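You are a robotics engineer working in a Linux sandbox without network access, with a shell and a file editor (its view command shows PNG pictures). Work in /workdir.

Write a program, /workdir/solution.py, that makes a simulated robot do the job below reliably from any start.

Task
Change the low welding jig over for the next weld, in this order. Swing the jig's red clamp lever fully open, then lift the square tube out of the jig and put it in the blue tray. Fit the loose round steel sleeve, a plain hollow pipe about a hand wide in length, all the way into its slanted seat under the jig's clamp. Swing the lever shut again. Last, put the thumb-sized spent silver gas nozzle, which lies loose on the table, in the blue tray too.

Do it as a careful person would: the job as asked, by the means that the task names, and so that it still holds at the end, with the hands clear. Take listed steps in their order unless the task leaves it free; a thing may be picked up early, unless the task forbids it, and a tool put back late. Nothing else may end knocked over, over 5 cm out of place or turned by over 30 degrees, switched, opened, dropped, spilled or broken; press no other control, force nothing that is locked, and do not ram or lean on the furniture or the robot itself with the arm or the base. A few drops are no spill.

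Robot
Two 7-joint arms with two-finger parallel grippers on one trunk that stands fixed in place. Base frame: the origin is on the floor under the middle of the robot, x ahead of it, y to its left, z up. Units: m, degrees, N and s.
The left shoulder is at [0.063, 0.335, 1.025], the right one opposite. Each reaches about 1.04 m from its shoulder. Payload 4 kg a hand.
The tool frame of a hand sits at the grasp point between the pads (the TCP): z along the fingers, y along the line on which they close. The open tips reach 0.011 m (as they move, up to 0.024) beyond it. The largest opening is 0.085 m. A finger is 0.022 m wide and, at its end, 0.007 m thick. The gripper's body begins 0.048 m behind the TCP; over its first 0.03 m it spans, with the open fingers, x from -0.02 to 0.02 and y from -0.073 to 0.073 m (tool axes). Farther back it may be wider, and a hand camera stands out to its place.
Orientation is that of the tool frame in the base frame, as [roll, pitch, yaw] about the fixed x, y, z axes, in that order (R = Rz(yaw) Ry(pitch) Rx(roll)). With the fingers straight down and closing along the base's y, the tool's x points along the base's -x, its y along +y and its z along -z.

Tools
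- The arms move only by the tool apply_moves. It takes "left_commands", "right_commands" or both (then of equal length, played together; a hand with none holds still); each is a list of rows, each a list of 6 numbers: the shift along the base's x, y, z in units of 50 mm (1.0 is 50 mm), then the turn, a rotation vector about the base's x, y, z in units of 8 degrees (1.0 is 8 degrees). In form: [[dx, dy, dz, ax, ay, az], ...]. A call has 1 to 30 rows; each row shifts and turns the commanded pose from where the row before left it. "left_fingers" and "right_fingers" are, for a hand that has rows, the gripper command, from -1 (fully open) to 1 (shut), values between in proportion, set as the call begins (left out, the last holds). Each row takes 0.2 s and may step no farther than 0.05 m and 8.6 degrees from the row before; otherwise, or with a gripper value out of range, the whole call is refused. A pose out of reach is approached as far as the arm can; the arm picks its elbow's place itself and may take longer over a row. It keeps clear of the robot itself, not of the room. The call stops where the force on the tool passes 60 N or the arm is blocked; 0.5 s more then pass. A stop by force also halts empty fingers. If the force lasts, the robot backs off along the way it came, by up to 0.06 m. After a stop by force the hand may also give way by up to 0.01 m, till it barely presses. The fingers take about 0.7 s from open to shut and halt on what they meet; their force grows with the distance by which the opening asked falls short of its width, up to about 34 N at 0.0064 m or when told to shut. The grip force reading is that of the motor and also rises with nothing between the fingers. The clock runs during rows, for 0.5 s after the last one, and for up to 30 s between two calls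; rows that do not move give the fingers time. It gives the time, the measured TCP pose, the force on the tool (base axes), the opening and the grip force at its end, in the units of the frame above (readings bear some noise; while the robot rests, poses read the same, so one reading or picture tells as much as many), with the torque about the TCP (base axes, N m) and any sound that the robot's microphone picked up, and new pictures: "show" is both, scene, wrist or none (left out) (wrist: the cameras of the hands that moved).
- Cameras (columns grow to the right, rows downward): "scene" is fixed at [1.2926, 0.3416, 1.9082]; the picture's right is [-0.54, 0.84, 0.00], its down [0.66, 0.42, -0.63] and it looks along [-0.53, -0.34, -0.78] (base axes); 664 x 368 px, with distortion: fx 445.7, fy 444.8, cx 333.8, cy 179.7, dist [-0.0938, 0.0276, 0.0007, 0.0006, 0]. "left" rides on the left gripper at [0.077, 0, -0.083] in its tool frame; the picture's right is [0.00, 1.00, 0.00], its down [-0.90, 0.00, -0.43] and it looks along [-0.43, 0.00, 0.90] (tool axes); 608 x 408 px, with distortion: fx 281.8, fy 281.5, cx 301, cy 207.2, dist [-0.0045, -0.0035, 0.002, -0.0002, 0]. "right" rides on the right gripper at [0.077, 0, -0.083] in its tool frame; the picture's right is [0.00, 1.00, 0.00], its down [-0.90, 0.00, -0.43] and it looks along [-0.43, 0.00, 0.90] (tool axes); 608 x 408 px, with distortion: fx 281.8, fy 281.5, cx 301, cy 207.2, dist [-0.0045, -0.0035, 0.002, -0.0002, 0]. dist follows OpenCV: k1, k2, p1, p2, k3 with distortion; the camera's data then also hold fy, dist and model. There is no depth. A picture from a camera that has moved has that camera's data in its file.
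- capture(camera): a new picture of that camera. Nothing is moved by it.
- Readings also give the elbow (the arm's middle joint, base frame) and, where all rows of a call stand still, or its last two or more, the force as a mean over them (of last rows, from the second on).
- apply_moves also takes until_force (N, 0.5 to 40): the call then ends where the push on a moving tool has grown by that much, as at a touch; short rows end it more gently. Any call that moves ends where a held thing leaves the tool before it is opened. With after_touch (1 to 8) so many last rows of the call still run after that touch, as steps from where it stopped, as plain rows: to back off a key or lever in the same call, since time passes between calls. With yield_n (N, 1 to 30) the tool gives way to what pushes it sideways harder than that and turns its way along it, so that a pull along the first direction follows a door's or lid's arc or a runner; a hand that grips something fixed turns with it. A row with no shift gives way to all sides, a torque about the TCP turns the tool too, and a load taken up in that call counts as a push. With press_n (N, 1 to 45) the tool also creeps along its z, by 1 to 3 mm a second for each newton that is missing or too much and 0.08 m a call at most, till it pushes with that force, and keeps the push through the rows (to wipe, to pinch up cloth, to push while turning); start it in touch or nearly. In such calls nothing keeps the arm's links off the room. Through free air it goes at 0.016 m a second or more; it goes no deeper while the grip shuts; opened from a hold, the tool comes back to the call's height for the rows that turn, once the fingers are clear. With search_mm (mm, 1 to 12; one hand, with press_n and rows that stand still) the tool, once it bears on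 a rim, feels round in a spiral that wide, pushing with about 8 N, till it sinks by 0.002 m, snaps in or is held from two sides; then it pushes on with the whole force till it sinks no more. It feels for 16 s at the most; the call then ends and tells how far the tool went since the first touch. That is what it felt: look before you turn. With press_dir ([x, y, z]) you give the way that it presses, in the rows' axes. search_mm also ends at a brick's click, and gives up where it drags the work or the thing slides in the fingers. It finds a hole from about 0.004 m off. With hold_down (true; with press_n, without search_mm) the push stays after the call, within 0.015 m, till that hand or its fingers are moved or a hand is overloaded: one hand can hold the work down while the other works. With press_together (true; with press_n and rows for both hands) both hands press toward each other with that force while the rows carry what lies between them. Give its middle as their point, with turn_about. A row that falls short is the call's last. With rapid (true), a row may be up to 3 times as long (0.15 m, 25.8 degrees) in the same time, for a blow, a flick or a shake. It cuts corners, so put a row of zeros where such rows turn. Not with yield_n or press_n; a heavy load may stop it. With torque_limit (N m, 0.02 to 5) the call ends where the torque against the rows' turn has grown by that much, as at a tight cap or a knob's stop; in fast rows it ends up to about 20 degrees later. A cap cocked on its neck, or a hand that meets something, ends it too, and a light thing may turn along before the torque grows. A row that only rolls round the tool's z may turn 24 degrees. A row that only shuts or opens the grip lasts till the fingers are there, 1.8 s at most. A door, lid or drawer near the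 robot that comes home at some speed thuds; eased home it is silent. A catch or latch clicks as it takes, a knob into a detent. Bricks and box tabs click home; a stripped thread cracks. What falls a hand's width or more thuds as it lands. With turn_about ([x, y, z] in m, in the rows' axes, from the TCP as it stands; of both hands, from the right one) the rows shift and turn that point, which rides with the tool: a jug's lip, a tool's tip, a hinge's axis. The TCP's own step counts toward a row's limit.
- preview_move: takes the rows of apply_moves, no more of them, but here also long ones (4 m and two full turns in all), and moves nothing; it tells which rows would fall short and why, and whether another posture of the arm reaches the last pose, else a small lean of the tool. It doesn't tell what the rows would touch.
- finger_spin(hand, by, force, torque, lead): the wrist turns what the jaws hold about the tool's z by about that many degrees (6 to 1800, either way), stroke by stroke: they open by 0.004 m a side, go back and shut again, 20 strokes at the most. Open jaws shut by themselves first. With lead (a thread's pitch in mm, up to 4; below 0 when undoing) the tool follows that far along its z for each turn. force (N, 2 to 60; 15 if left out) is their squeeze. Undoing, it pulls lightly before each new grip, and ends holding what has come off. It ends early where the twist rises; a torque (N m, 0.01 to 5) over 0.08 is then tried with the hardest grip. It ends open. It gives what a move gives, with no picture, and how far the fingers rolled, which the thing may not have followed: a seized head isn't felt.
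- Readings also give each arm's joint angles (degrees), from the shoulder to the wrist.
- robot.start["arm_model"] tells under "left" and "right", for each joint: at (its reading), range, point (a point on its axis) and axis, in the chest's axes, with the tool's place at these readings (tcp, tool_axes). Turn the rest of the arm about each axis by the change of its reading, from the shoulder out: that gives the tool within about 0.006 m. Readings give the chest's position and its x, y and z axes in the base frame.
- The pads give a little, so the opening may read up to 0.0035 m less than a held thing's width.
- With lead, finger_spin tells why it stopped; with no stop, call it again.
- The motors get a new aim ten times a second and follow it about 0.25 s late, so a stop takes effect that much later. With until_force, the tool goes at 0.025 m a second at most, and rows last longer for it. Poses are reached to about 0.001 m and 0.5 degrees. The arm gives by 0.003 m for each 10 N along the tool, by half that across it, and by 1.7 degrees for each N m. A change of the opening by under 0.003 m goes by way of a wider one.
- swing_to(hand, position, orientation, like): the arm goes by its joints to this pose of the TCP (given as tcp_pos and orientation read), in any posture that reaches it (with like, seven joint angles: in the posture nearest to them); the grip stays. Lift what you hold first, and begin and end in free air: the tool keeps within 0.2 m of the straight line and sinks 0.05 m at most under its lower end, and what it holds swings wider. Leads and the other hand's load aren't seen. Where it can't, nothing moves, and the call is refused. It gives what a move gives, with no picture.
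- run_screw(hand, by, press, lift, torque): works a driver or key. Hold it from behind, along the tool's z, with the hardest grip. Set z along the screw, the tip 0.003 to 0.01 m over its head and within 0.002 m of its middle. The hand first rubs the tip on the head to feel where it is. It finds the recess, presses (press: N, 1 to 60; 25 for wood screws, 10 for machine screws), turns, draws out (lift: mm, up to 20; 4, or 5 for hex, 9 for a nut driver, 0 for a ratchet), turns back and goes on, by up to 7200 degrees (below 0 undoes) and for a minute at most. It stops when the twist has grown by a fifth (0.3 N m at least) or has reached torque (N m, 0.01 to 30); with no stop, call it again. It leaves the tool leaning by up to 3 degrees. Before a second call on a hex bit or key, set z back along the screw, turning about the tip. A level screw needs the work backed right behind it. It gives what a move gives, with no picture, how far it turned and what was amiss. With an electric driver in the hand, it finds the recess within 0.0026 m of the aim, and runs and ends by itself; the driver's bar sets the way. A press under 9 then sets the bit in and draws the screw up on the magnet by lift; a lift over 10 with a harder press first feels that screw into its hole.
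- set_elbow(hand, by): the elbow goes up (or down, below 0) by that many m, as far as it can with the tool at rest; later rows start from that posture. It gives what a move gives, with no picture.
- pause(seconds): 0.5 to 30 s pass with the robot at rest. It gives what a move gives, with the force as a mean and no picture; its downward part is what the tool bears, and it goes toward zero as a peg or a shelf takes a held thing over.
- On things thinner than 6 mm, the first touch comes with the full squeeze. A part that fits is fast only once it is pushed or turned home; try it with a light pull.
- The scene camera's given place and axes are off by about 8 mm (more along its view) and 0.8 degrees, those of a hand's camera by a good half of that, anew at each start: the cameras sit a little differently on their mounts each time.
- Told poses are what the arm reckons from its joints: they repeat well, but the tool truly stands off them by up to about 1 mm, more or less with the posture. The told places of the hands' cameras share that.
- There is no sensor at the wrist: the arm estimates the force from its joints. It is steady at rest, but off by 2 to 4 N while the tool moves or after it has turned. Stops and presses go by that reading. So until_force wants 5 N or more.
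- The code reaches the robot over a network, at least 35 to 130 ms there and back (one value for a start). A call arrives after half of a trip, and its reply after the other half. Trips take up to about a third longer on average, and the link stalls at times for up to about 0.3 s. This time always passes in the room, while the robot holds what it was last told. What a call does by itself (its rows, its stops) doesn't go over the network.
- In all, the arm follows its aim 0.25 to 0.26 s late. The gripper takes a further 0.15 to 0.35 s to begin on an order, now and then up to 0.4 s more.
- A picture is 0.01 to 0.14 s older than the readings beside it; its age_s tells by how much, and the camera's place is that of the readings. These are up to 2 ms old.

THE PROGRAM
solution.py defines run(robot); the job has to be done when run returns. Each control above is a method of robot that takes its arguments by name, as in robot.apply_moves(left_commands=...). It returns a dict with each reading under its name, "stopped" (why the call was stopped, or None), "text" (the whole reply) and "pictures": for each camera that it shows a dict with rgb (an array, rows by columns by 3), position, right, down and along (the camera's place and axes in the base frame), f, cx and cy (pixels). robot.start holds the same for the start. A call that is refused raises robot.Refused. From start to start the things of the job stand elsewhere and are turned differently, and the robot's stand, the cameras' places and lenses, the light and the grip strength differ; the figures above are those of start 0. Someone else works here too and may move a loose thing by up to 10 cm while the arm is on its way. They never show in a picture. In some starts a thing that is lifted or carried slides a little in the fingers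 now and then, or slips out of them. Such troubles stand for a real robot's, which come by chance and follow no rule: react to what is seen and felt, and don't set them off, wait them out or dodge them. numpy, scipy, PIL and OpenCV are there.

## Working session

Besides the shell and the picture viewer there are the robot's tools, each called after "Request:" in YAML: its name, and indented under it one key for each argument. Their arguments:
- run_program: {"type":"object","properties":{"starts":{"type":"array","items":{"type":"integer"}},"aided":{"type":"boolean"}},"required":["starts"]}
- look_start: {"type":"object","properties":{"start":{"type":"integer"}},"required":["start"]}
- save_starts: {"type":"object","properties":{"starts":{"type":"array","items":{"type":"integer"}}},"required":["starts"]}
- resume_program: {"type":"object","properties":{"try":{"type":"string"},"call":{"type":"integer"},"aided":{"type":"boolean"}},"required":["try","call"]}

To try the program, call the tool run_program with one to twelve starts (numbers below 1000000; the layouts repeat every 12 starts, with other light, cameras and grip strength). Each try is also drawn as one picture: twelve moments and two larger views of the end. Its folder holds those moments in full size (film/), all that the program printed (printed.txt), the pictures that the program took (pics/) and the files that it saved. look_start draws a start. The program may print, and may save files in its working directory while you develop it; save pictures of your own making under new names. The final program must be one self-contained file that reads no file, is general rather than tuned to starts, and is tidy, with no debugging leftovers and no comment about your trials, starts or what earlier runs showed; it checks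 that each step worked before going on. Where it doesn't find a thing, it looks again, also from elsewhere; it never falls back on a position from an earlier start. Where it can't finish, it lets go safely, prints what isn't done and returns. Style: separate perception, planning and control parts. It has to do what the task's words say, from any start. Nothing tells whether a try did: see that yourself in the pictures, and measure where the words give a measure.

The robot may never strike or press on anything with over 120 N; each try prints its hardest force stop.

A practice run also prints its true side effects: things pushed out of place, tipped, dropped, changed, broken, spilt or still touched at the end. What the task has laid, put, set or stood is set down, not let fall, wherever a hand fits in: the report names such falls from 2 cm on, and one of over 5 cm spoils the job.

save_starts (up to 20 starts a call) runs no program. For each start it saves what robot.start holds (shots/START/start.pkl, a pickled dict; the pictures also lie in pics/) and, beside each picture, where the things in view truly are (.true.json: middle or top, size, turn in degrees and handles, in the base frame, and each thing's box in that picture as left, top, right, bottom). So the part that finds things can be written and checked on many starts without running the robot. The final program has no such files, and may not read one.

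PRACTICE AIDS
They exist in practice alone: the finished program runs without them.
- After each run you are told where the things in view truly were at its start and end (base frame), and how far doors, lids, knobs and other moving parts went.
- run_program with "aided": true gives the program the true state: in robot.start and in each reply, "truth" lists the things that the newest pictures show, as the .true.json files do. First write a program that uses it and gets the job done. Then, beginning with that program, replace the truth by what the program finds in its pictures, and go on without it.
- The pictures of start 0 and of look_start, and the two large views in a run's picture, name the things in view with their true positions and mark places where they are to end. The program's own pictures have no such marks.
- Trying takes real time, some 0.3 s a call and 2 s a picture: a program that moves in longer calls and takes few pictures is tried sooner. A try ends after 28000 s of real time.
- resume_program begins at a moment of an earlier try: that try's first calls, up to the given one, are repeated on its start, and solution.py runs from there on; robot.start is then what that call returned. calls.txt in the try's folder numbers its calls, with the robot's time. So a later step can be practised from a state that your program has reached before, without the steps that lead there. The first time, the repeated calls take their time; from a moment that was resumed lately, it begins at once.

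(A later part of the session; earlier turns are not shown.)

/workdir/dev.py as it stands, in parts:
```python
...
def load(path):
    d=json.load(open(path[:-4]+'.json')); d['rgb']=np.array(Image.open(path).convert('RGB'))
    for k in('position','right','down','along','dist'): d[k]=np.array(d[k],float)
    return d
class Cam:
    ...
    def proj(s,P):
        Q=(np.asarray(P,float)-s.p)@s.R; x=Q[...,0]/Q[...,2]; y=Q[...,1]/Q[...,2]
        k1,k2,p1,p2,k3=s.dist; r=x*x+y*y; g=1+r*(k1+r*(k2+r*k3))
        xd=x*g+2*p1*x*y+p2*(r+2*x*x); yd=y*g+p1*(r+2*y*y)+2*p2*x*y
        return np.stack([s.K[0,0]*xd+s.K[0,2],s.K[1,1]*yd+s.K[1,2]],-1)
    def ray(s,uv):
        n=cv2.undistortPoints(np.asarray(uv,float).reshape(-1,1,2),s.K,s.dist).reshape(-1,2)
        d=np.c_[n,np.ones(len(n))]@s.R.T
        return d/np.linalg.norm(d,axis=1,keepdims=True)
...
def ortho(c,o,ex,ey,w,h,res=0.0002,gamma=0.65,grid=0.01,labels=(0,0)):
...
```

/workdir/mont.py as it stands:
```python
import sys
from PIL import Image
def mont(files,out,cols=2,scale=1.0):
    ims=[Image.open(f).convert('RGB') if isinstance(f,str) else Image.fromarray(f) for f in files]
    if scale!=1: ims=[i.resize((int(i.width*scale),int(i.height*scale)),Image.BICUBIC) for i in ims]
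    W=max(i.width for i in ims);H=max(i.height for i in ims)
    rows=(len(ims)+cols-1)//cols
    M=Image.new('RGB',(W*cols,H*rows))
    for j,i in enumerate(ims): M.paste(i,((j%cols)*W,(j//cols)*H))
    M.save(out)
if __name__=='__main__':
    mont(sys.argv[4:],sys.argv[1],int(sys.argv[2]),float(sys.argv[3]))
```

View /workdir/viz/m.png

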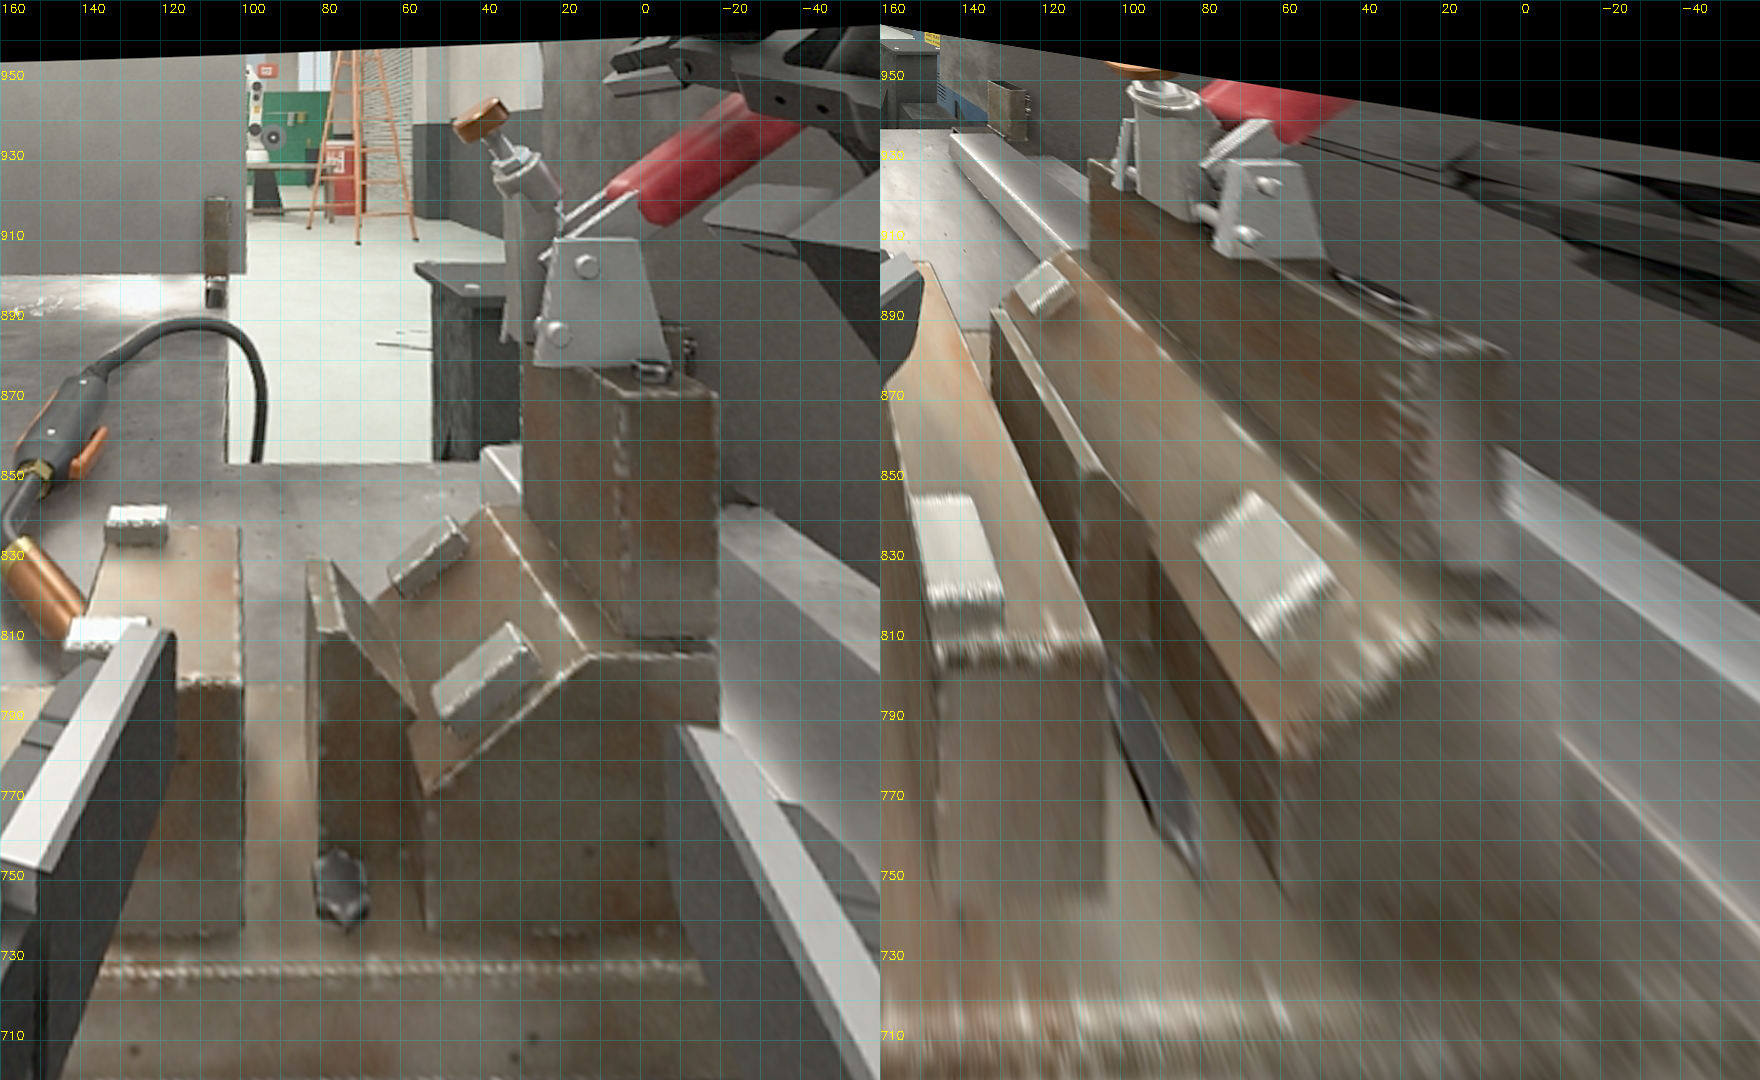

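```bash
cd /workdir; cat > fitmodel.py <<'EOF'
from dev import *
from scipy import ndimage as ndi
P0=dict(bw=45,by0=-35,by1=325,bz=725,
 sw=31,sy1=54,sz1=768,sy0=12,sz0=803,sb=-20,
 pw=27,py0=-18,py1=6,pz=868,
 ci=20.5,co=27.5,cs0=7,cs1=35,ch=8,
 lw=13,ly0=50,lz0=772,ly1=72,ly2=76,lz=797,
 aw=32,ay0=98,ay1=146,az=797,gi=21,go=29,gy0=123,gy1=143,gz=805,
 dw=32,dy0=233,dy1=302,hi=21,ho=29,hy0=235,hy1=300,hz=811,
 ew=20,ey0=311,ey1=319,ez=830,
 ki=9,ko=11.5,ky0=-18,ky1=14,ky2=10,ky3=-11,kz=903,
 tw=20,tz0=797,tz1=837,ty0=56,ty1=90,ty2=311)
def prism(x0,x1,poly):
    poly=np.array(poly,float); n=len(poly)
    V=np.r_[np.c_[np.full(n,x0),poly],np.c_[np.full(n,x1),poly]]/1000
    E=[(i,(i+1)%n) for i in range(n)]+[(n+i,n+(i+1)%n) for i in range(n)]+[(i,i+n) for i in range(n)]
    return V,E
def rect(y0,y1,z0,z1): return [(y0,z0),(y1,z0),(y1,z1),(y0,z1)]
def model(p,tube):
    globals().update(p)
    S=[prism(-bw,bw,rect(by0,by1,705,bz)),
       prism(-sw,sw,[(sb,bz),(sy1,bz),(sy1,sz1),(sy0,sz0),(sb,sz0)]),
       prism(-pw,pw,rect(py0,py1,sz0,pz)),
       prism(-lw,lw,[(ly0,bz),(ly2,bz),(ly2,lz),(ly1,lz),(ly0,lz0)]),
       prism(-aw,aw,rect(ay0,ay1,bz,az)),prism(-dw,dw,rect(dy0,dy1,bz,az)),prism(-ew,ew,rect(ey0,ey1,bz,ez))]
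    o=np.array([sy1,sz1]);t=np.array([sy0-sy1,sz0-sz1]);t=t/np.linalg.norm(t);n=np.array([t[1],-t[0]])
    for s in(-1,1):
        S+=[prism(s*ci,s*co,[o+t*cs0,o+t*cs1,o+t*cs1+n*ch,o+t*cs0+n*ch]),prism(s*gi,s*go,rect(gy0,gy1,az,gz)),prism(s*hi,s*ho,rect(hy0,hy1,az,hz)),
            prism(s*ki,s*ko,[(ky0,pz),(ky1,pz),(ky2,kz),(ky3,kz)])]
    if tube: S.append(prism(-tw,tw,[(ty0,tz0),(ty2,tz0),(ty2,tz1),(ty1,tz1)]))
    return S
def edges(S): return np.array([[V[i],V[j]] for V,E in S for i,j in E])
def hidden(S,eye,P):
    from scipy.spatial import ConvexHull
    h=np.zeros(len(P),bool); d=eye-P
    for V,E in S:
        q=ConvexHull(V).equations; a=P@q[:,:3].T+q[:,3]+0.0002; b=d@q[:,:3].T
        t=-a/np.where(abs(b)<1e-12,1e-12,b)
        lo=np.where(b<0,t,0).max(1).clip(0); hi=np.where(b>=0,t,1).min(1)
        h|=lo<hi
    return h
def fingermask(w):
    m=np.zeros((408,608),np.uint8)
    k=(0.085-w)*1500
    L=np.array([(0,345),(60,335),(100,335),(178,255),(210,255),(214,300),(190,408),(0,408)])+[[0,0],[k,0],[k,0],[k,0],[k,0],[k,0],[k*1.5,0],[0,0]]
    cv2.fillPoly(m,[L.astype(int)],1); cv2.fillPoly(m,[(L*[-1,1]+[608,0]).astype(int)],1); m[392:]=1
    return cv2.dilate(m,np.ones((15,15)))>0
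def samples(S,c,J,mask):
    E=edges(S); ei=[];fr=[]
    uv=c.proj(E+J); L=np.linalg.norm(uv[:,0]-uv[:,1],axis=1)
    for i,l in enumerate(L):
        n=int(min(l,600)/9)
        if n<1: continue
        ei+=[i]*n; fr+=list((np.arange(n)+.5)/n)
    ei=np.array(ei);fr=np.array(fr)
    P=E[ei,0]+fr[:,None]*(E[ei,1]-E[ei,0]); u=c.proj(P+J)
    ok=~hidden(S,c.p-J,P)&(u[:,0]>8)&(u[:,0]<600)&(u[:,1]>8)&(u[:,1]<400)&((P+J-c.p)@c.R[:,2]>0.03)
    ui=np.clip(u.astype(int),0,[607,407]); ok&=~mask[ui[:,1],ui[:,0]]
    ei,fr,P,u=ei[ok],fr[ok],P[ok],u[ok]
    t=c.proj(P+J+0.001*(E[ei,1]-E[ei,0]))-u; t/=np.linalg.norm(t,axis=1,keepdims=True)
    return ei,fr,u,t
def measure(rgb,u,t,rng):
    g=np.sqrt(rgb.astype('float32')/255+0.01)
    n=t@[[0,1],[-1,0]]; s=np.arange(-rng-3,rng+3.1,0.5); a=np.arange(-4,4.1,1)
    q=(u[:,None,None]+s[None,:,None,None]*n[:,None,None]+a[None,None,:,None]*t[:,None,None]).astype('float32')
    v=cv2.remap(g,q[...,0].reshape(len(u),-1),q[...,1].reshape(len(u),-1),cv2.INTER_LINEAR,borderMode=cv2.BORDER_REPLICATE).reshape(len(u),len(s),len(a),3).mean(2)
    e=(ndi.gaussian_filter1d(v,1.0,axis=1,order=1)**2).sum(2)
    e=np.sqrt(ndi.gaussian_filter1d(e,2.0,axis=1))
    k=(e*np.exp(-0.5*(s/rng)**2))[:,6:-6].argmax(1)+6; i=np.arange(len(u))
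    a_,b_,c_=e[i,k-1],e[i,k],e[i,k+1]; ok=(b_>=a_)&(b_>=c_)&(b_>0.008)
    off=s[k]+0.5*np.clip(0.5*(a_-c_)/(a_-2*b_+c_-1e-9),-.5,.5)
    return u+off[:,None]*n,n,ok,b_
def draw(c,u,t,s=3):
    im=cv2.resize((255*(c.rgb/255.)**0.65).astype('uint8'),None,fx=s,fy=s,interpolation=cv2.INTER_CUBIC)
    for a,b in zip(u,t):
        cv2.line(im,tuple((((a-2*b)+.5)*s*16-8).astype(int)),tuple((((a+2*b)+.5)*s*16-8).astype(int)),(0,255,0),1,cv2.LINE_AA,4)
    return im
def dataset():
    D=[]
    for f in sorted(glob.glob('runs/002_start1/pics/*left.png'))[1:]: D.append((0,load(f),True,0.085))
    for f in sorted(glob.glob('runs/003_start4/pics/*left.png'))[-5:]: D.append((1,load(f),False,0.065))
    return D
if __name__=='__main__':
    D=dataset()
    Js=[np.array([0.736,-0.072,0]),np.array([0.836,-0.072,0])]
    he0=np.r_[np.load('he002.npy'),np.load('he003.npy')]
    names=list(P0); x0=np.r_[[P0[k] for k in names],he0*1000,np.zeros(2)].astype(float); x=x0.copy(); N=len(names)
    sig=np.r_[[0.05 if k in('tw','tz0','tz1','az') else 4 for k in names],[3]*3,[8]*3,[3]*3,[8]*3,0.3,0.3]
    def unpack(x): return dict(zip(names,x[:N])),x[N:N+12].reshape(2,6)/1000,[J+np.r_[x[-2:],0]/1000 for J in Js]
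    for rng in(6,6,5,4,4,3,3,2,2,2):
        p,he,JJ=unpack(x); M=[]
        for r,d,tube,w in D:
            c=Cam(d,he[r]); ei,fr,u,t=samples(model(p,tube),c,JJ[r],fingermask(w)); m,n,ok,_=measure(d['rgb'],u,t,rng)
            M.append((ei[ok],fr[ok],m[ok],n[ok]))
        def res(x):
            p,he,JJ=unpack(x); EE={k:edges(model(p,k)) for k in(True,False)}; out=[(x-x0)/sig*0.7]
            for (r,d,tube,w),(ei,fr,m,n) in zip(D,M):
                E=EE[tube]; P=E[ei,0]+fr[:,None]*(E[ei,1]-E[ei,0])
                e=((Cam(d,he[r]).proj(P+JJ[r])-m)*n).sum(1); s=rng*0.3
                out.append(np.sign(e)*s*np.sqrt(np.log1p((e/s)**2)))
            return np.concatenate(out)
        r=least_squares(res,x,max_nfev=8); x=r.x; print(rng,len(r.fun),np.median(abs(r.fun)))
    p,he,JJ=unpack(x); print({k:round(float(v),1) for k,v in p.items()}); print(he*1000,he0*1000,JJ)
    pickle.dump((p,he,JJ),open('model.pkl','wb'))
    ims=[]
    for r,d,tube,w in D:
        c=Cam(d,he[r]); ei,fr,u,t=samples(model(p,tube),c,JJ[r],fingermask(w)); ims.append(draw(c,u,t))
    mont([ims[4][150:1000,300:1824],ims[9][100:950,200:1724]],'viz/m.png',1)
    mont([ims[12][300:1000,400:1824],ims[10][50:1050,300:1724]],'viz/m2.png',1)
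EOF
time python3 fitmodel.py
```

```text
6 2043 0.9049390544011539
6 2544 0.7290185710767145
5 2439 0.575008954385815
4 2241 0.4616066823314595
4 2228 0.4517859180926015
3 1853 0.3710987399051444
3 1906 0.3599831254490503
2 1424 0.24327367926928736
2 1453 0.2003957936569462
2 1483 0.18555064236161728
{'bw': 41.0, 'by0': -52.5, 'by1': 332.7, 'bz': 705.6, 'sw': 34.0, 'sy1': 52.7, 'sz1': 768.4, 'sy0': 10.9, 'sz0': 804.8, 'sb': -21.5, 'pw': 29.2, 'py0': -13.9, 'py1': 0.5, 'pz': 870.2, 'ci': 21.2, 'co': 29.9, 'cs0': 7.0, 'cs1': 35.0, 'ch': 9.1, 'lw': 15.5, 'ly0': 50.2, 'lz0': 771.5, 'ly1': 69.6, 'ly2': 77.7, 'lz': 797.2, 'aw': 33.5, 'ay0': 99.3, 'ay1': 144.5, 'az': 797.0, 'gi': 21.7, 'go': 31.7, 'gy0': 122.6, 'gy1': 141.8, 'gz': 805.4, 'dw': 33.5, 'dy0': 235.0, 'dy1': 302.3, 'hi': 21.8, 'ho': 31.9, 'hy0': 237.1, 'hy1': 299.2, 'hz': 812.8, 'ew': 15.9, 'ey0': 314.1, 'ey1': 323.9, 'ez': 826.0, 'ki': 10.7, 'ko': 12.3, 'ky0': -24.1, 'ky1': 15.8, 'ky2': 9.8, 'ky3': -13.7, 'kz': 907.3, 'tw': 19.9, 'tz0': 797.0, 'tz1': 837.0, 'ty0': 53.7, 'ty1': 87.0, 'ty2': 314.7}
[[ -2.6676  -3.137   -4.7434   0.8502   1.9438  -0.7736]
 [ -2.0692  -5.195    1.3228 -12.1132   4.3644  -6.0953]] [-2.1864  0.2894 -2.7164  5.1852  3.0276 -0.0505 -1.9412 -4.5286  1.1517 -9.6967  1.5037 -7.3596] [array([ 0.7369, -0.0721,  0.    ]), array([ 0.8369, -0.0721,  0.    ])]
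real	0m23.942s
user	0m31.231s
sys	0m0.278s
```

View /workdir/viz/m.png

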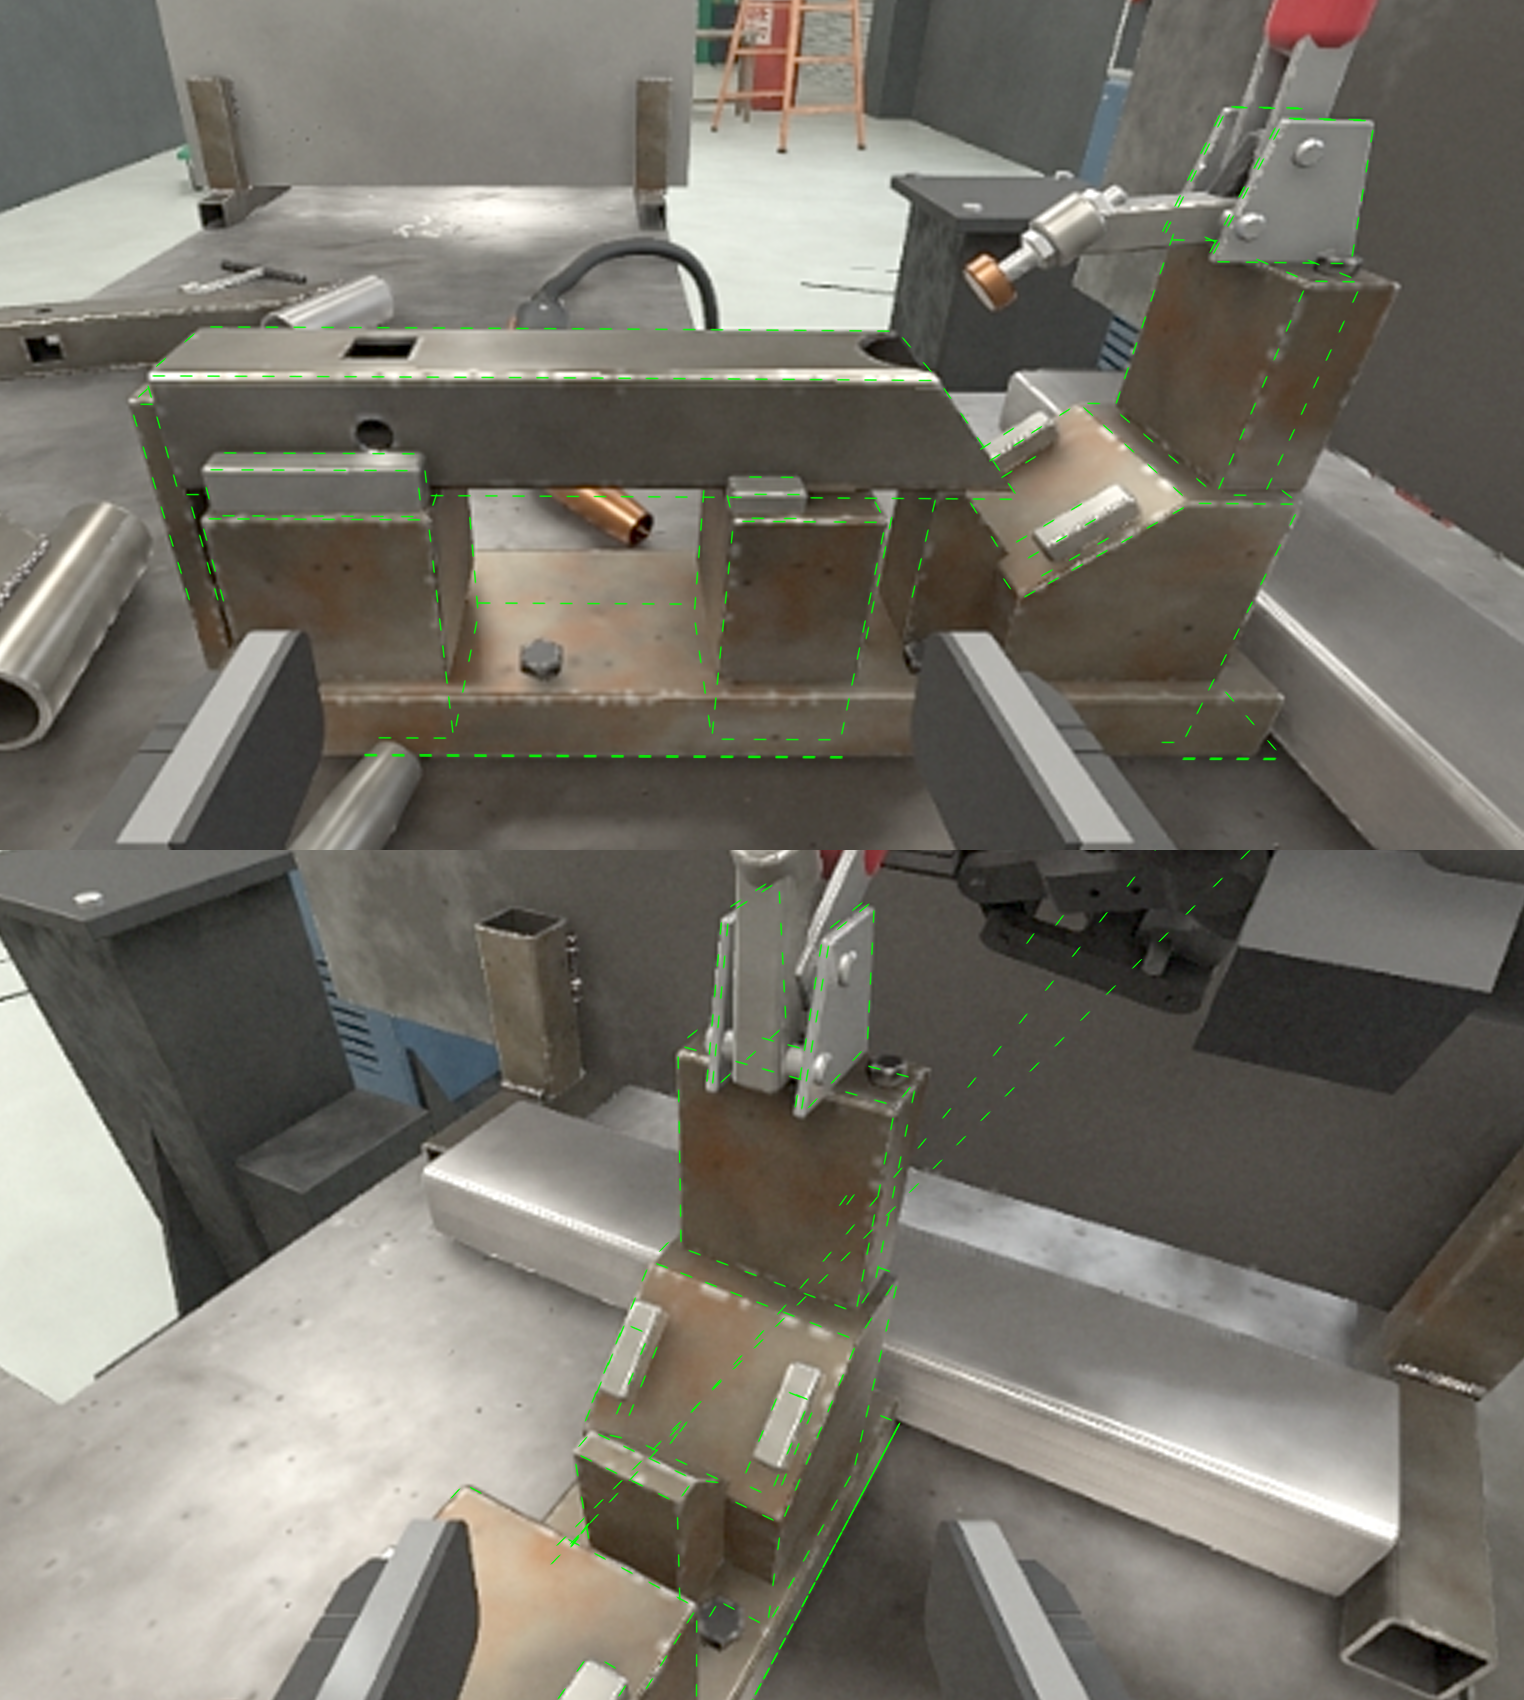

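```bash
cd /workdir; python3 - <<'EOF'
s=open('fitmodel.py').read()
a=s.index('P0=dict');b=s.index('def prism')
s=s[:a]+'''P0=dict(bw=41,by0=-32,by1=328,bz=727,
 sw=33,sy1=52.5,sz1=768,sy0=11,sz0=804,sb=-22,
 pw=28,py0=-22,py1=1,pz=869,
 ci=21,co=29,cs0=12,cs1=39,ch=9,
 lw=15,ly0=49,lz0=773,ly1=69.6,ly2=76,lz=797,
 aw=33,ay0=99.3,ay1=144.5,az=797,gi=21.5,go=31.5,gy0=122.6,gy1=141.8,gz=805,
 dw=33,dy0=235,dy1=302,hi=21.5,ho=31.5,hy0=237,hy1=299,hz=812,
 ew=16,ey0=314,ey1=324,ez=826,
 ki=10,ko=12.3,ky0=-22,ky1=15,ky2=9,ky3=-14,kz=906,
 tw=20,tz0=797,tz1=837,ty0=56,ty1=90,ty2=311)
'''+s[b:]
s=s.replace("uv=c.proj(E+J); L=np.linalg.norm(uv[:,0]-uv[:,1],axis=1)","uv=c.proj(E+J); L=np.linalg.norm(uv[:,0]-uv[:,1],axis=1)\n    if len(S)>15: L[-12:]=0")
s=s.replace("&((P+J-c.p)@c.R[:,2]>0.03)","&((P+J-c.p)@c.R[:,2]>0.55*np.linalg.norm(P+J-c.p,axis=1))")
s=s.replace("[0.05 if k in('tw','tz0','tz1','az') else 4 for k in names]","[0.05 if k in('tw','tz0','tz1','az') else 2 for k in names]")
s=s.replace("(6,6,5,4,4,3,3,2,2,2)","(5,5,4,4,3,3,2,2,2,1.5,1.5)")
open('fitmodel.py','w').write(s)
EOF
time python3 fitmodel.py
```

```text
5 1843 0.4537777339662249
5 2144 0.4056479137240411
4 2014 0.36155935923882765
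4 2052 0.3649961649146842
3 1767 0.3002566913745771
3 1766 0.3057498653979417
2 1345 0.17961857365113207
2 1351 0.17772035709208617
2 1343 0.1663661295415453
1.5 1100 0.12749154400845436
1.5 1126 0.13281742642217698
{'bw': 40.8, 'by0': -32.0, 'by1': 328.1, 'bz': 732.6, 'sw': 33.9, 'sy1': 52.5, 'sz1': 767.7, 'sy0': 10.7, 'sz0': 803.7, 'sb': -21.5, 'pw': 29.5, 'py0': -24.3, 'py1': -0.1, 'pz': 868.8, 'ci': 21.1, 'co': 29.8, 'cs0': 12.0, 'cs1': 39.6, 'ch': 9.2, 'lw': 16.1, 'ly0': 49.0, 'lz0': 772.2, 'ly1': 69.2, 'ly2': 77.3, 'lz': 795.7, 'aw': 33.7, 'ay0': 98.9, 'ay1': 144.3, 'az': 797.0, 'gi': 21.9, 'go': 31.7, 'gy0': 122.7, 'gy1': 144.0, 'gz': 804.1, 'dw': 33.7, 'dy0': 233.6, 'dy1': 300.8, 'hi': 21.7, 'ho': 31.5, 'hy0': 235.7, 'hy1': 297.8, 'hz': 811.9, 'ew': 15.8, 'ey0': 313.3, 'ey1': 322.9, 'ez': 825.2, 'ki': 10.4, 'ko': 12.5, 'ky0': -24.0, 'ky1': 15.2, 'ky2': 9.7, 'ky3': -13.6, 'kz': 905.8, 'tw': 20.0, 'tz0': 797.0, 'tz1': 837.0, 'ty0': 56.0, 'ty1': 90.0, 'ty2': 311.0}
[[-2.4518 -1.1616 -3.346   3.4805  3.6181 -0.8182]
 [-1.5174 -3.7285  2.5556 -9.8085  4.5342 -5.637 ]] [-2.1864  0.2894 -2.7164  5.1852  3.0276 -0.0505 -1.9412 -4.5286  1.1517 -9.6967  1.5037 -7.3596] [array([ 0.7363, -0.0722,  0.    ]), array([ 0.8363, -0.0722,  0.    ])]
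real	0m22.464s
user	0m30.514s
sys	0m0.299s
```

View /workdir/viz/m2.png

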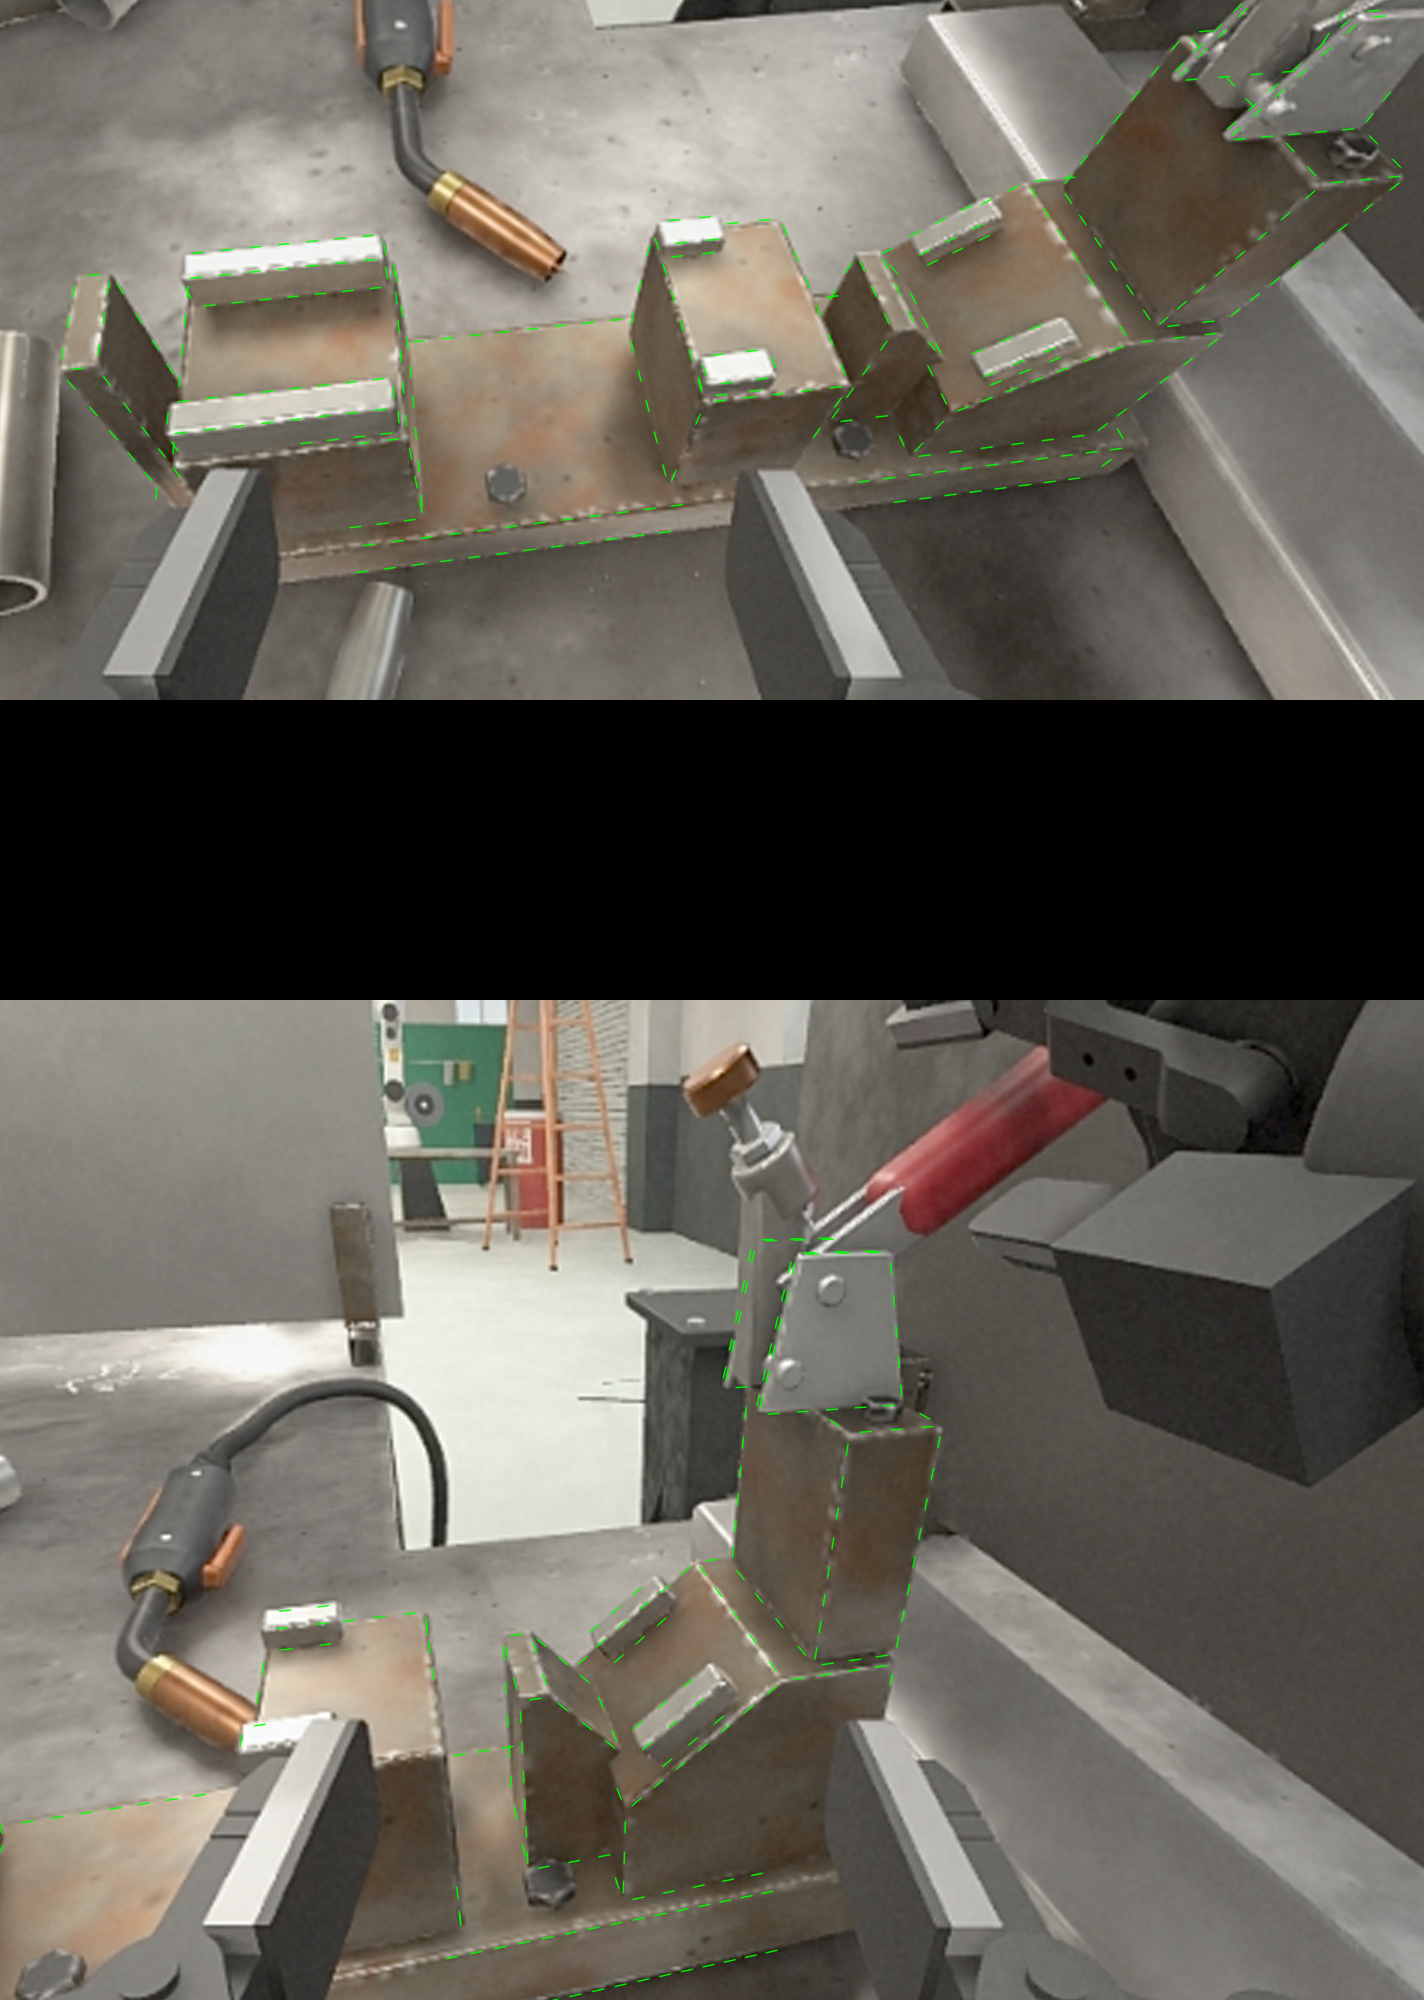

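```bash
cd /workdir; cat > m2.py <<'EOF'
from fitmodel import *
p,he,JJ=pickle.load(open('model.pkl','rb'))
D=dataset(); C=[Cam(d,he[r]) for r,d,_,_ in D]
a=lambda x,y:((x+300+.5)/3-.5,(y-1000+50+.5)/3-.5)
b=lambda x,y:((x+200+.5)/3-.5,(y-850+100+.5)/3-.5)
tp=np.array([0.836,-0.1219,0.9331]);R=Rot.from_euler('xyz',[-90.5,-35.5,-90.1],degrees=True).as_matrix()
for u,v in[((1055,1250),(1240,947)),((1270,1288),(1495,992)),((1310,1485),(1393,1093)),((1108,1408),(1195,1047))]:
    P=tri([C[10],C[9]],[a(*u),b(*v)]); print((P-tp)@R, C[10].proj(P)-a(*u))
# top views of the cell
J=JJ[0]
mont([ortho(C[k],J+[-0.55,0.55,z],(0,-1,0),(1,0,0),0.9,0.95,res=0.001,grid=0.025,labels=(0.55,-0.55)) for k,z in((0,0.705),)]+[ortho(Cam(load('runs/002_start1/pics/000_left.png'),he[0]),J+[-0.55,0.55,0.705],(0,-1,0),(1,0,0),0.9,0.95,res=0.001,grid=0.025,labels=(0.55,-0.55))],'viz/m.png',2)
EOF
python3 m2.py; python3 -c "
from PIL import Image
from mont import mont
import numpy as np
f=lambda p,b:np.array(Image.open(p).crop(b).resize(((b[2]-b[0])*4,(b[3]-b[1])*4),Image.BICUBIC))
mont([f('shots/6/pics/000_scene.png',(290,0,440,170)),f('runs/003_start4/pics/035_scene.png',(180,0,480,290))],'viz/m2.png')"
```

```text
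[-0.0529 -0.0155 -0.0831] [-0.6183  1.0785]
[-0.0533 -0.0167 -0.1192] [-0.824   1.1743]
[-0.0526  0.0156 -0.1187] [-1.0101  1.2381]
[-0.0529  0.0155 -0.0833] [-0.3391  0.4997]
```

View /workdir/viz/m.png

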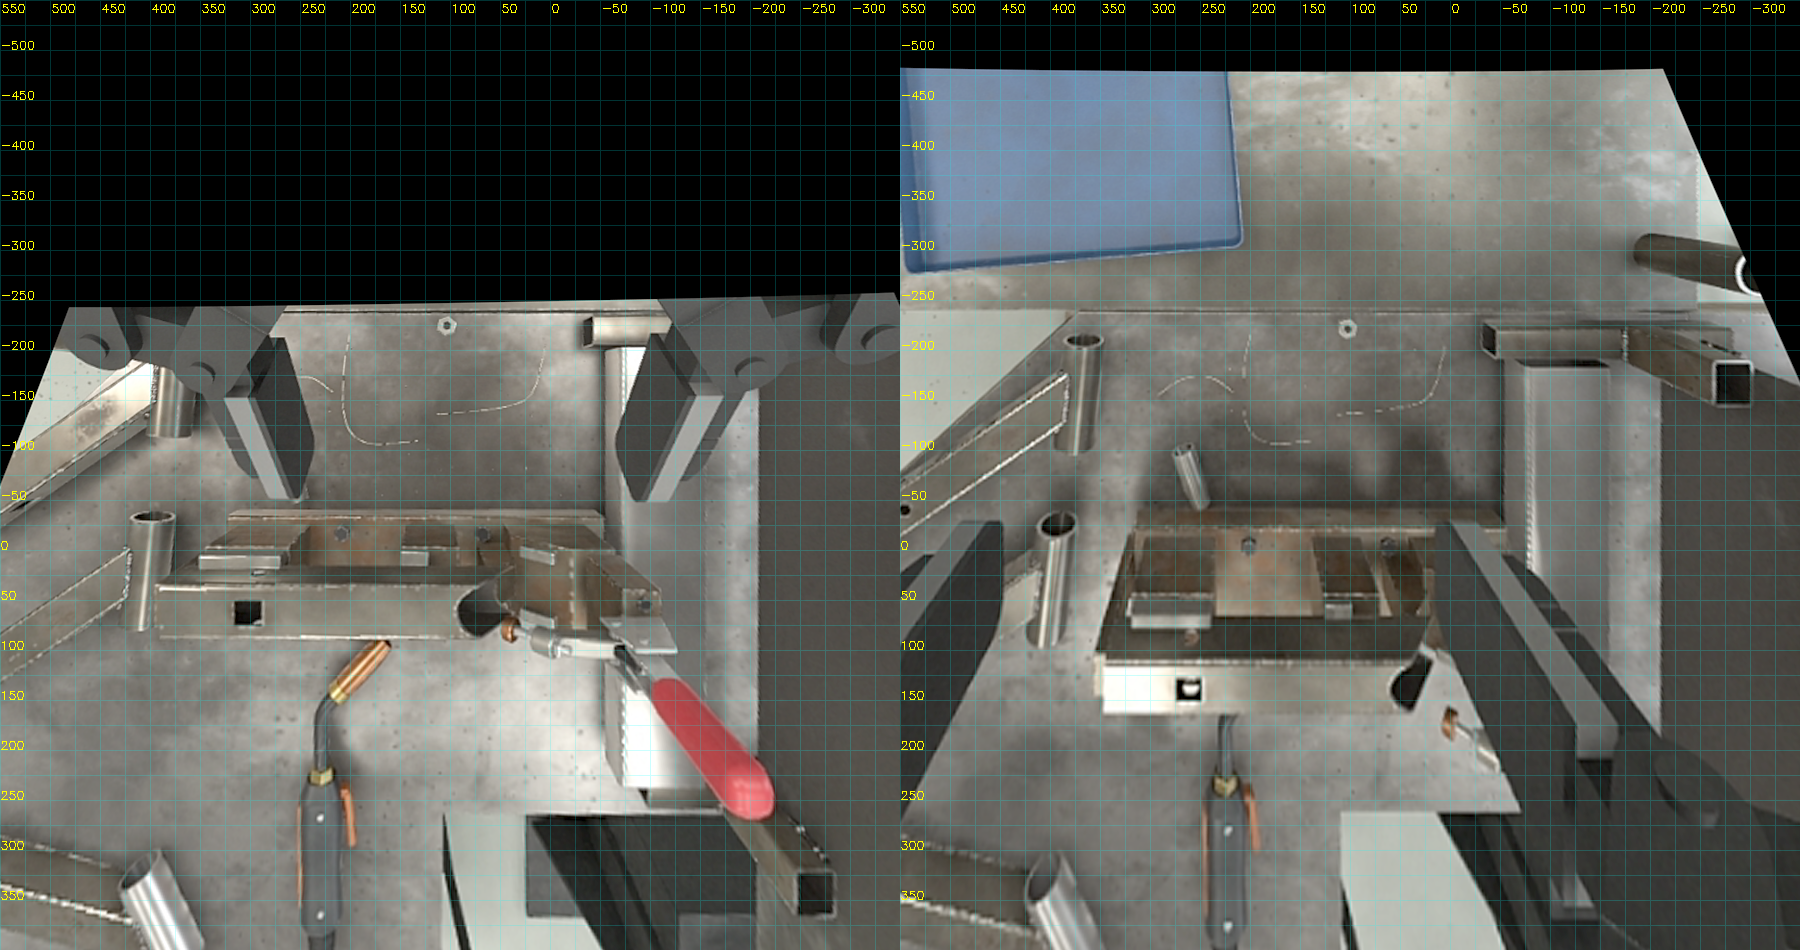

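```bash
cd /workdir; cat > m3.py <<'EOF'
from dev import *
import re,ast
# robot body from the scene camera
c=Cam(load('shots/0/pics/000_scene.png'))
def onz(c,uv,z): d=c.ray(uv)[0]; return c.p+d*(z-c.p[2])/d[2]
for uv in[(310,93),(346,58),(554,150),(530,190),(440,105),(353,92),(508,163)]: print(uv,onz(c,uv,0.74))
c6=Cam(load('shots/6/pics/000_scene.png'))
for uv in[(418,129),(483,129),(519,223),(458,152)]: print(uv,onz(c6,uv,0.74))
print('screen top',onz(c,(207,21),1.377)-[.936,-.172,0],'table',[onz(c,uv,0.705)-[.936,-.172,0] for uv in[(270,143),(586,299)]])
prev=None
for l in open('runs/002_start1/printed.txt'):
    if l.startswith('t:'): t=float(l[2:])
    if l.startswith('left_joint'):
        q=np.array(ast.literal_eval(l.split(':')[1].strip()))
        if prev is not None: print(round(t-prev[0],1),q-prev[1])
        prev=(t,q)
st=pickle.load(open('shots/4/start.pkl','rb'))
def fk(m,q):
    R=np.eye(3);p=np.zeros(3);P=[];A=[]
    for i in range(7):
        a=np.array(m['axis'][i]);a=a/np.linalg.norm(a);o=np.array(m['point'][i]);P.append(R@o+p);A.append(R@a)
        Q=Rot.from_rotvec(a*np.radians(q[i]-m['at'][i])).as_matrix(); p=p+R@(o-Q@o);R=R@Q
    return R@m['tcp']+p+st['chest position'],R@np.array(m['tool_axes']).T,np.array(P)+st['chest position'],np.array(A)
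last={}
for l in open('runs/003_start4/printed.txt'):
    g=re.match(r'(\w+) ([lr]) t \S+ (\[.*?\]) (\[.*?\]) F.* q (\[.*?\])',l)
    if not g: continue
    m=st['arm_model'][{'l':'left','r':'right'}[g[2]]]; p=np.array(ast.literal_eval(g[3]));R=Rot.from_euler('xyz',ast.literal_eval(g[4]),degrees=True).as_matrix();q=np.array(ast.literal_eval(g[5]))
    pf,Rf,_,_=fk(m,q)
    if g[2] in last and g[1] in('at','lift','down','up','view','a10','a20'):
        q0=last[g[2]];p0,R0,_,_=fk(m,q0);w=Rot.from_matrix(Rf@R0.T).as_rotvec();qq=q0.copy()
        for s in np.linspace(0,1,60):
            for it in range(2):
                a,Ra,P,A=fk(m,qq);Jc=np.r_[np.cross(A,a-P).T,A.T]
                e=np.r_[p0+(pf-p0)*s-a,Rot.from_matrix(Rot.from_rotvec(w*s).as_matrix()@R0@Ra.T).as_rotvec()]
                qq+=np.degrees(Jc.T@np.linalg.solve(Jc@Jc.T+1e-5*np.eye(6),e))
        print(g[1],'fk err',np.round((pf-p)*1000,1),'min-norm diff',np.round(qq-q,1))
    last[g[2]]=q
print(fk(st['arm_model']['left'],np.zeros(7)));print(fk(st['arm_model']['right'],np.zeros(7))[3])
EOF
python3 m3.py
```

```text
(310, 93) [ 0.1737 -0.4877  0.74  ]
(346, 58) [-0.1044 -0.4892  0.74  ]
(554, 150) [-0.0502  0.4345  0.74  ]
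(530, 190) [0.1815 0.4135 0.74  ]
(440, 105) [-0.0436 -0.018   0.74  ]
(353, 92) [ 0.0755 -0.3455  0.74  ]
(508, 163) [0.1051 0.3099 0.74  ]
(418, 129) [ 0.1799 -0.4842  0.74  ]
(483, 129) [-0.0845 -0.4955  0.74  ]
(519, 223) [-0.0573 -0.012   0.74  ]
(458, 152) [ 0.0529 -0.3448  0.74  ]
screen top [-0.2334 -0.1968  1.377 ] table [array([-0.4804, -0.3041,  0.705 ]), array([-0.4798,  0.8559,  0.705 ])]
2.7 [-17.1 -13.3  -0.5 -20.6 -35.2  23.5  27. ]
3.9 [ 18.1 -13.9  -1.4  28.5  41.4 -60.8 -50.3]
3.1 [ 17.5 -40.1  15.5  -2.2 -43.5   1.4  -3. ]
2.1 [ -5.1  -0.5  -7.9  18.9  18.6 -19.9 -23.5]
8.8 [ 76.6 147.4  93.6  -4.1  75.5 -14.9  77.9]
4.4 [ 11.6  17.9  31.8 -76.   64.9 -32.2 -71. ]
1.7 [  3.1  -6.   15.  -11.3  17.5  -7.7 -12.2]
at fk err [-0.2 -0.  -0.9] min-norm diff [-0.2  0.1 -0.4 -0.   0.1  0.1  0.2]
a10 fk err [ 0.1 -0.3 -1. ] min-norm diff [ 0.1 -0.   0.1  0.  -0.  -0.  -0.1]
a20 fk err [ 0.1 -0.9 -0.9] min-norm diff [ 1.8 -0.7  3.2  0.1 -1.1 -1.  -2.3]
at fk err [-0.3  0.1 -1.6] min-norm diff [ 0.3  0.   0.6  0.  -0.2  0.2 -0.4]
lift fk err [ 0.1  0.9 -0.7] min-norm diff [ 0.1  0.   0.2  0.  -0.1  0.1 -0.1]
lift fk err [ 0.5 -0.7  0.4] min-norm diff [-0.3 -0.  -0.5 -0.   0.2 -0.2  0.4]
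down fk err [-0.2 -0.2 -0.7] min-norm diff [ 0.3  0.1  0.4  0.  -0.4  0.2  0.3]
up fk err [ 0.2  0.  -0.3] min-norm diff [ 0.2  0.1  0.3  0.  -0.2  0.1  0.2]
view fk err [ 0.6  0.  -0.1] min-norm diff [ 1.1  0.   1.6  0.  -0.2 -0.9 -0.8]
view fk err [ 0.5  0.6 -0.2] min-norm diff [ 0.6  0.   1.1  0.  -0.6 -0.7 -0.2]
view fk err [-0.3  0.  -0.7] min-norm diff [ 1.5 -0.3  2.1  0.1 -0.8  0.6 -1.8]
view fk err [-0.   0.6 -1.2] min-norm diff [  7.5  -1.7  12.1   0.3  13.2   3.4 -19.1]
view fk err [ 0.5  0.4 -0. ] min-norm diff [-1.   0.3 -1.5 -0.  -0.6 -0.5  1.3]
(array([0.0603, 0.3288, 2.0692]), array([[-1.    ,  0.    ,  0.0001],
       [-0.    , -1.    ,  0.0001],
       [ 0.0001,  0.0001,  1.    ]]), array([[0.0601, 0.33  , 0.8962],
       [0.0602, 0.3354, 1.0246],
       [0.0602, 0.3418, 1.235 ],
       [0.0602, 0.3354, 1.4453],
       [0.0601, 0.329 , 1.6537],
       [0.0601, 0.3288, 1.7597],
       [0.0602, 0.3287, 1.9272]]), array([[ 0.    ,  0.    , -1.    ],
       [-0.0001,  1.    ,  0.    ],
       [ 0.0001,  0.    ,  1.    ],
       [-0.0001,  1.    , -0.    ],
       [ 0.0002,  0.0001,  1.    ],
       [-0.0001,  1.    , -0.0001],
       [ 0.0001,  0.0001,  1.    ]]))
[[ 0.      0.      1.    ]
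 [ 0.      1.      0.    ]
 [ 0.     -0.     -1.    ]
 [ 0.0001  1.      0.0001]
 [-0.0001  0.     -1.    ]
 [ 0.      1.     -0.    ]
 [-0.0001  0.     -1.    ]]
```

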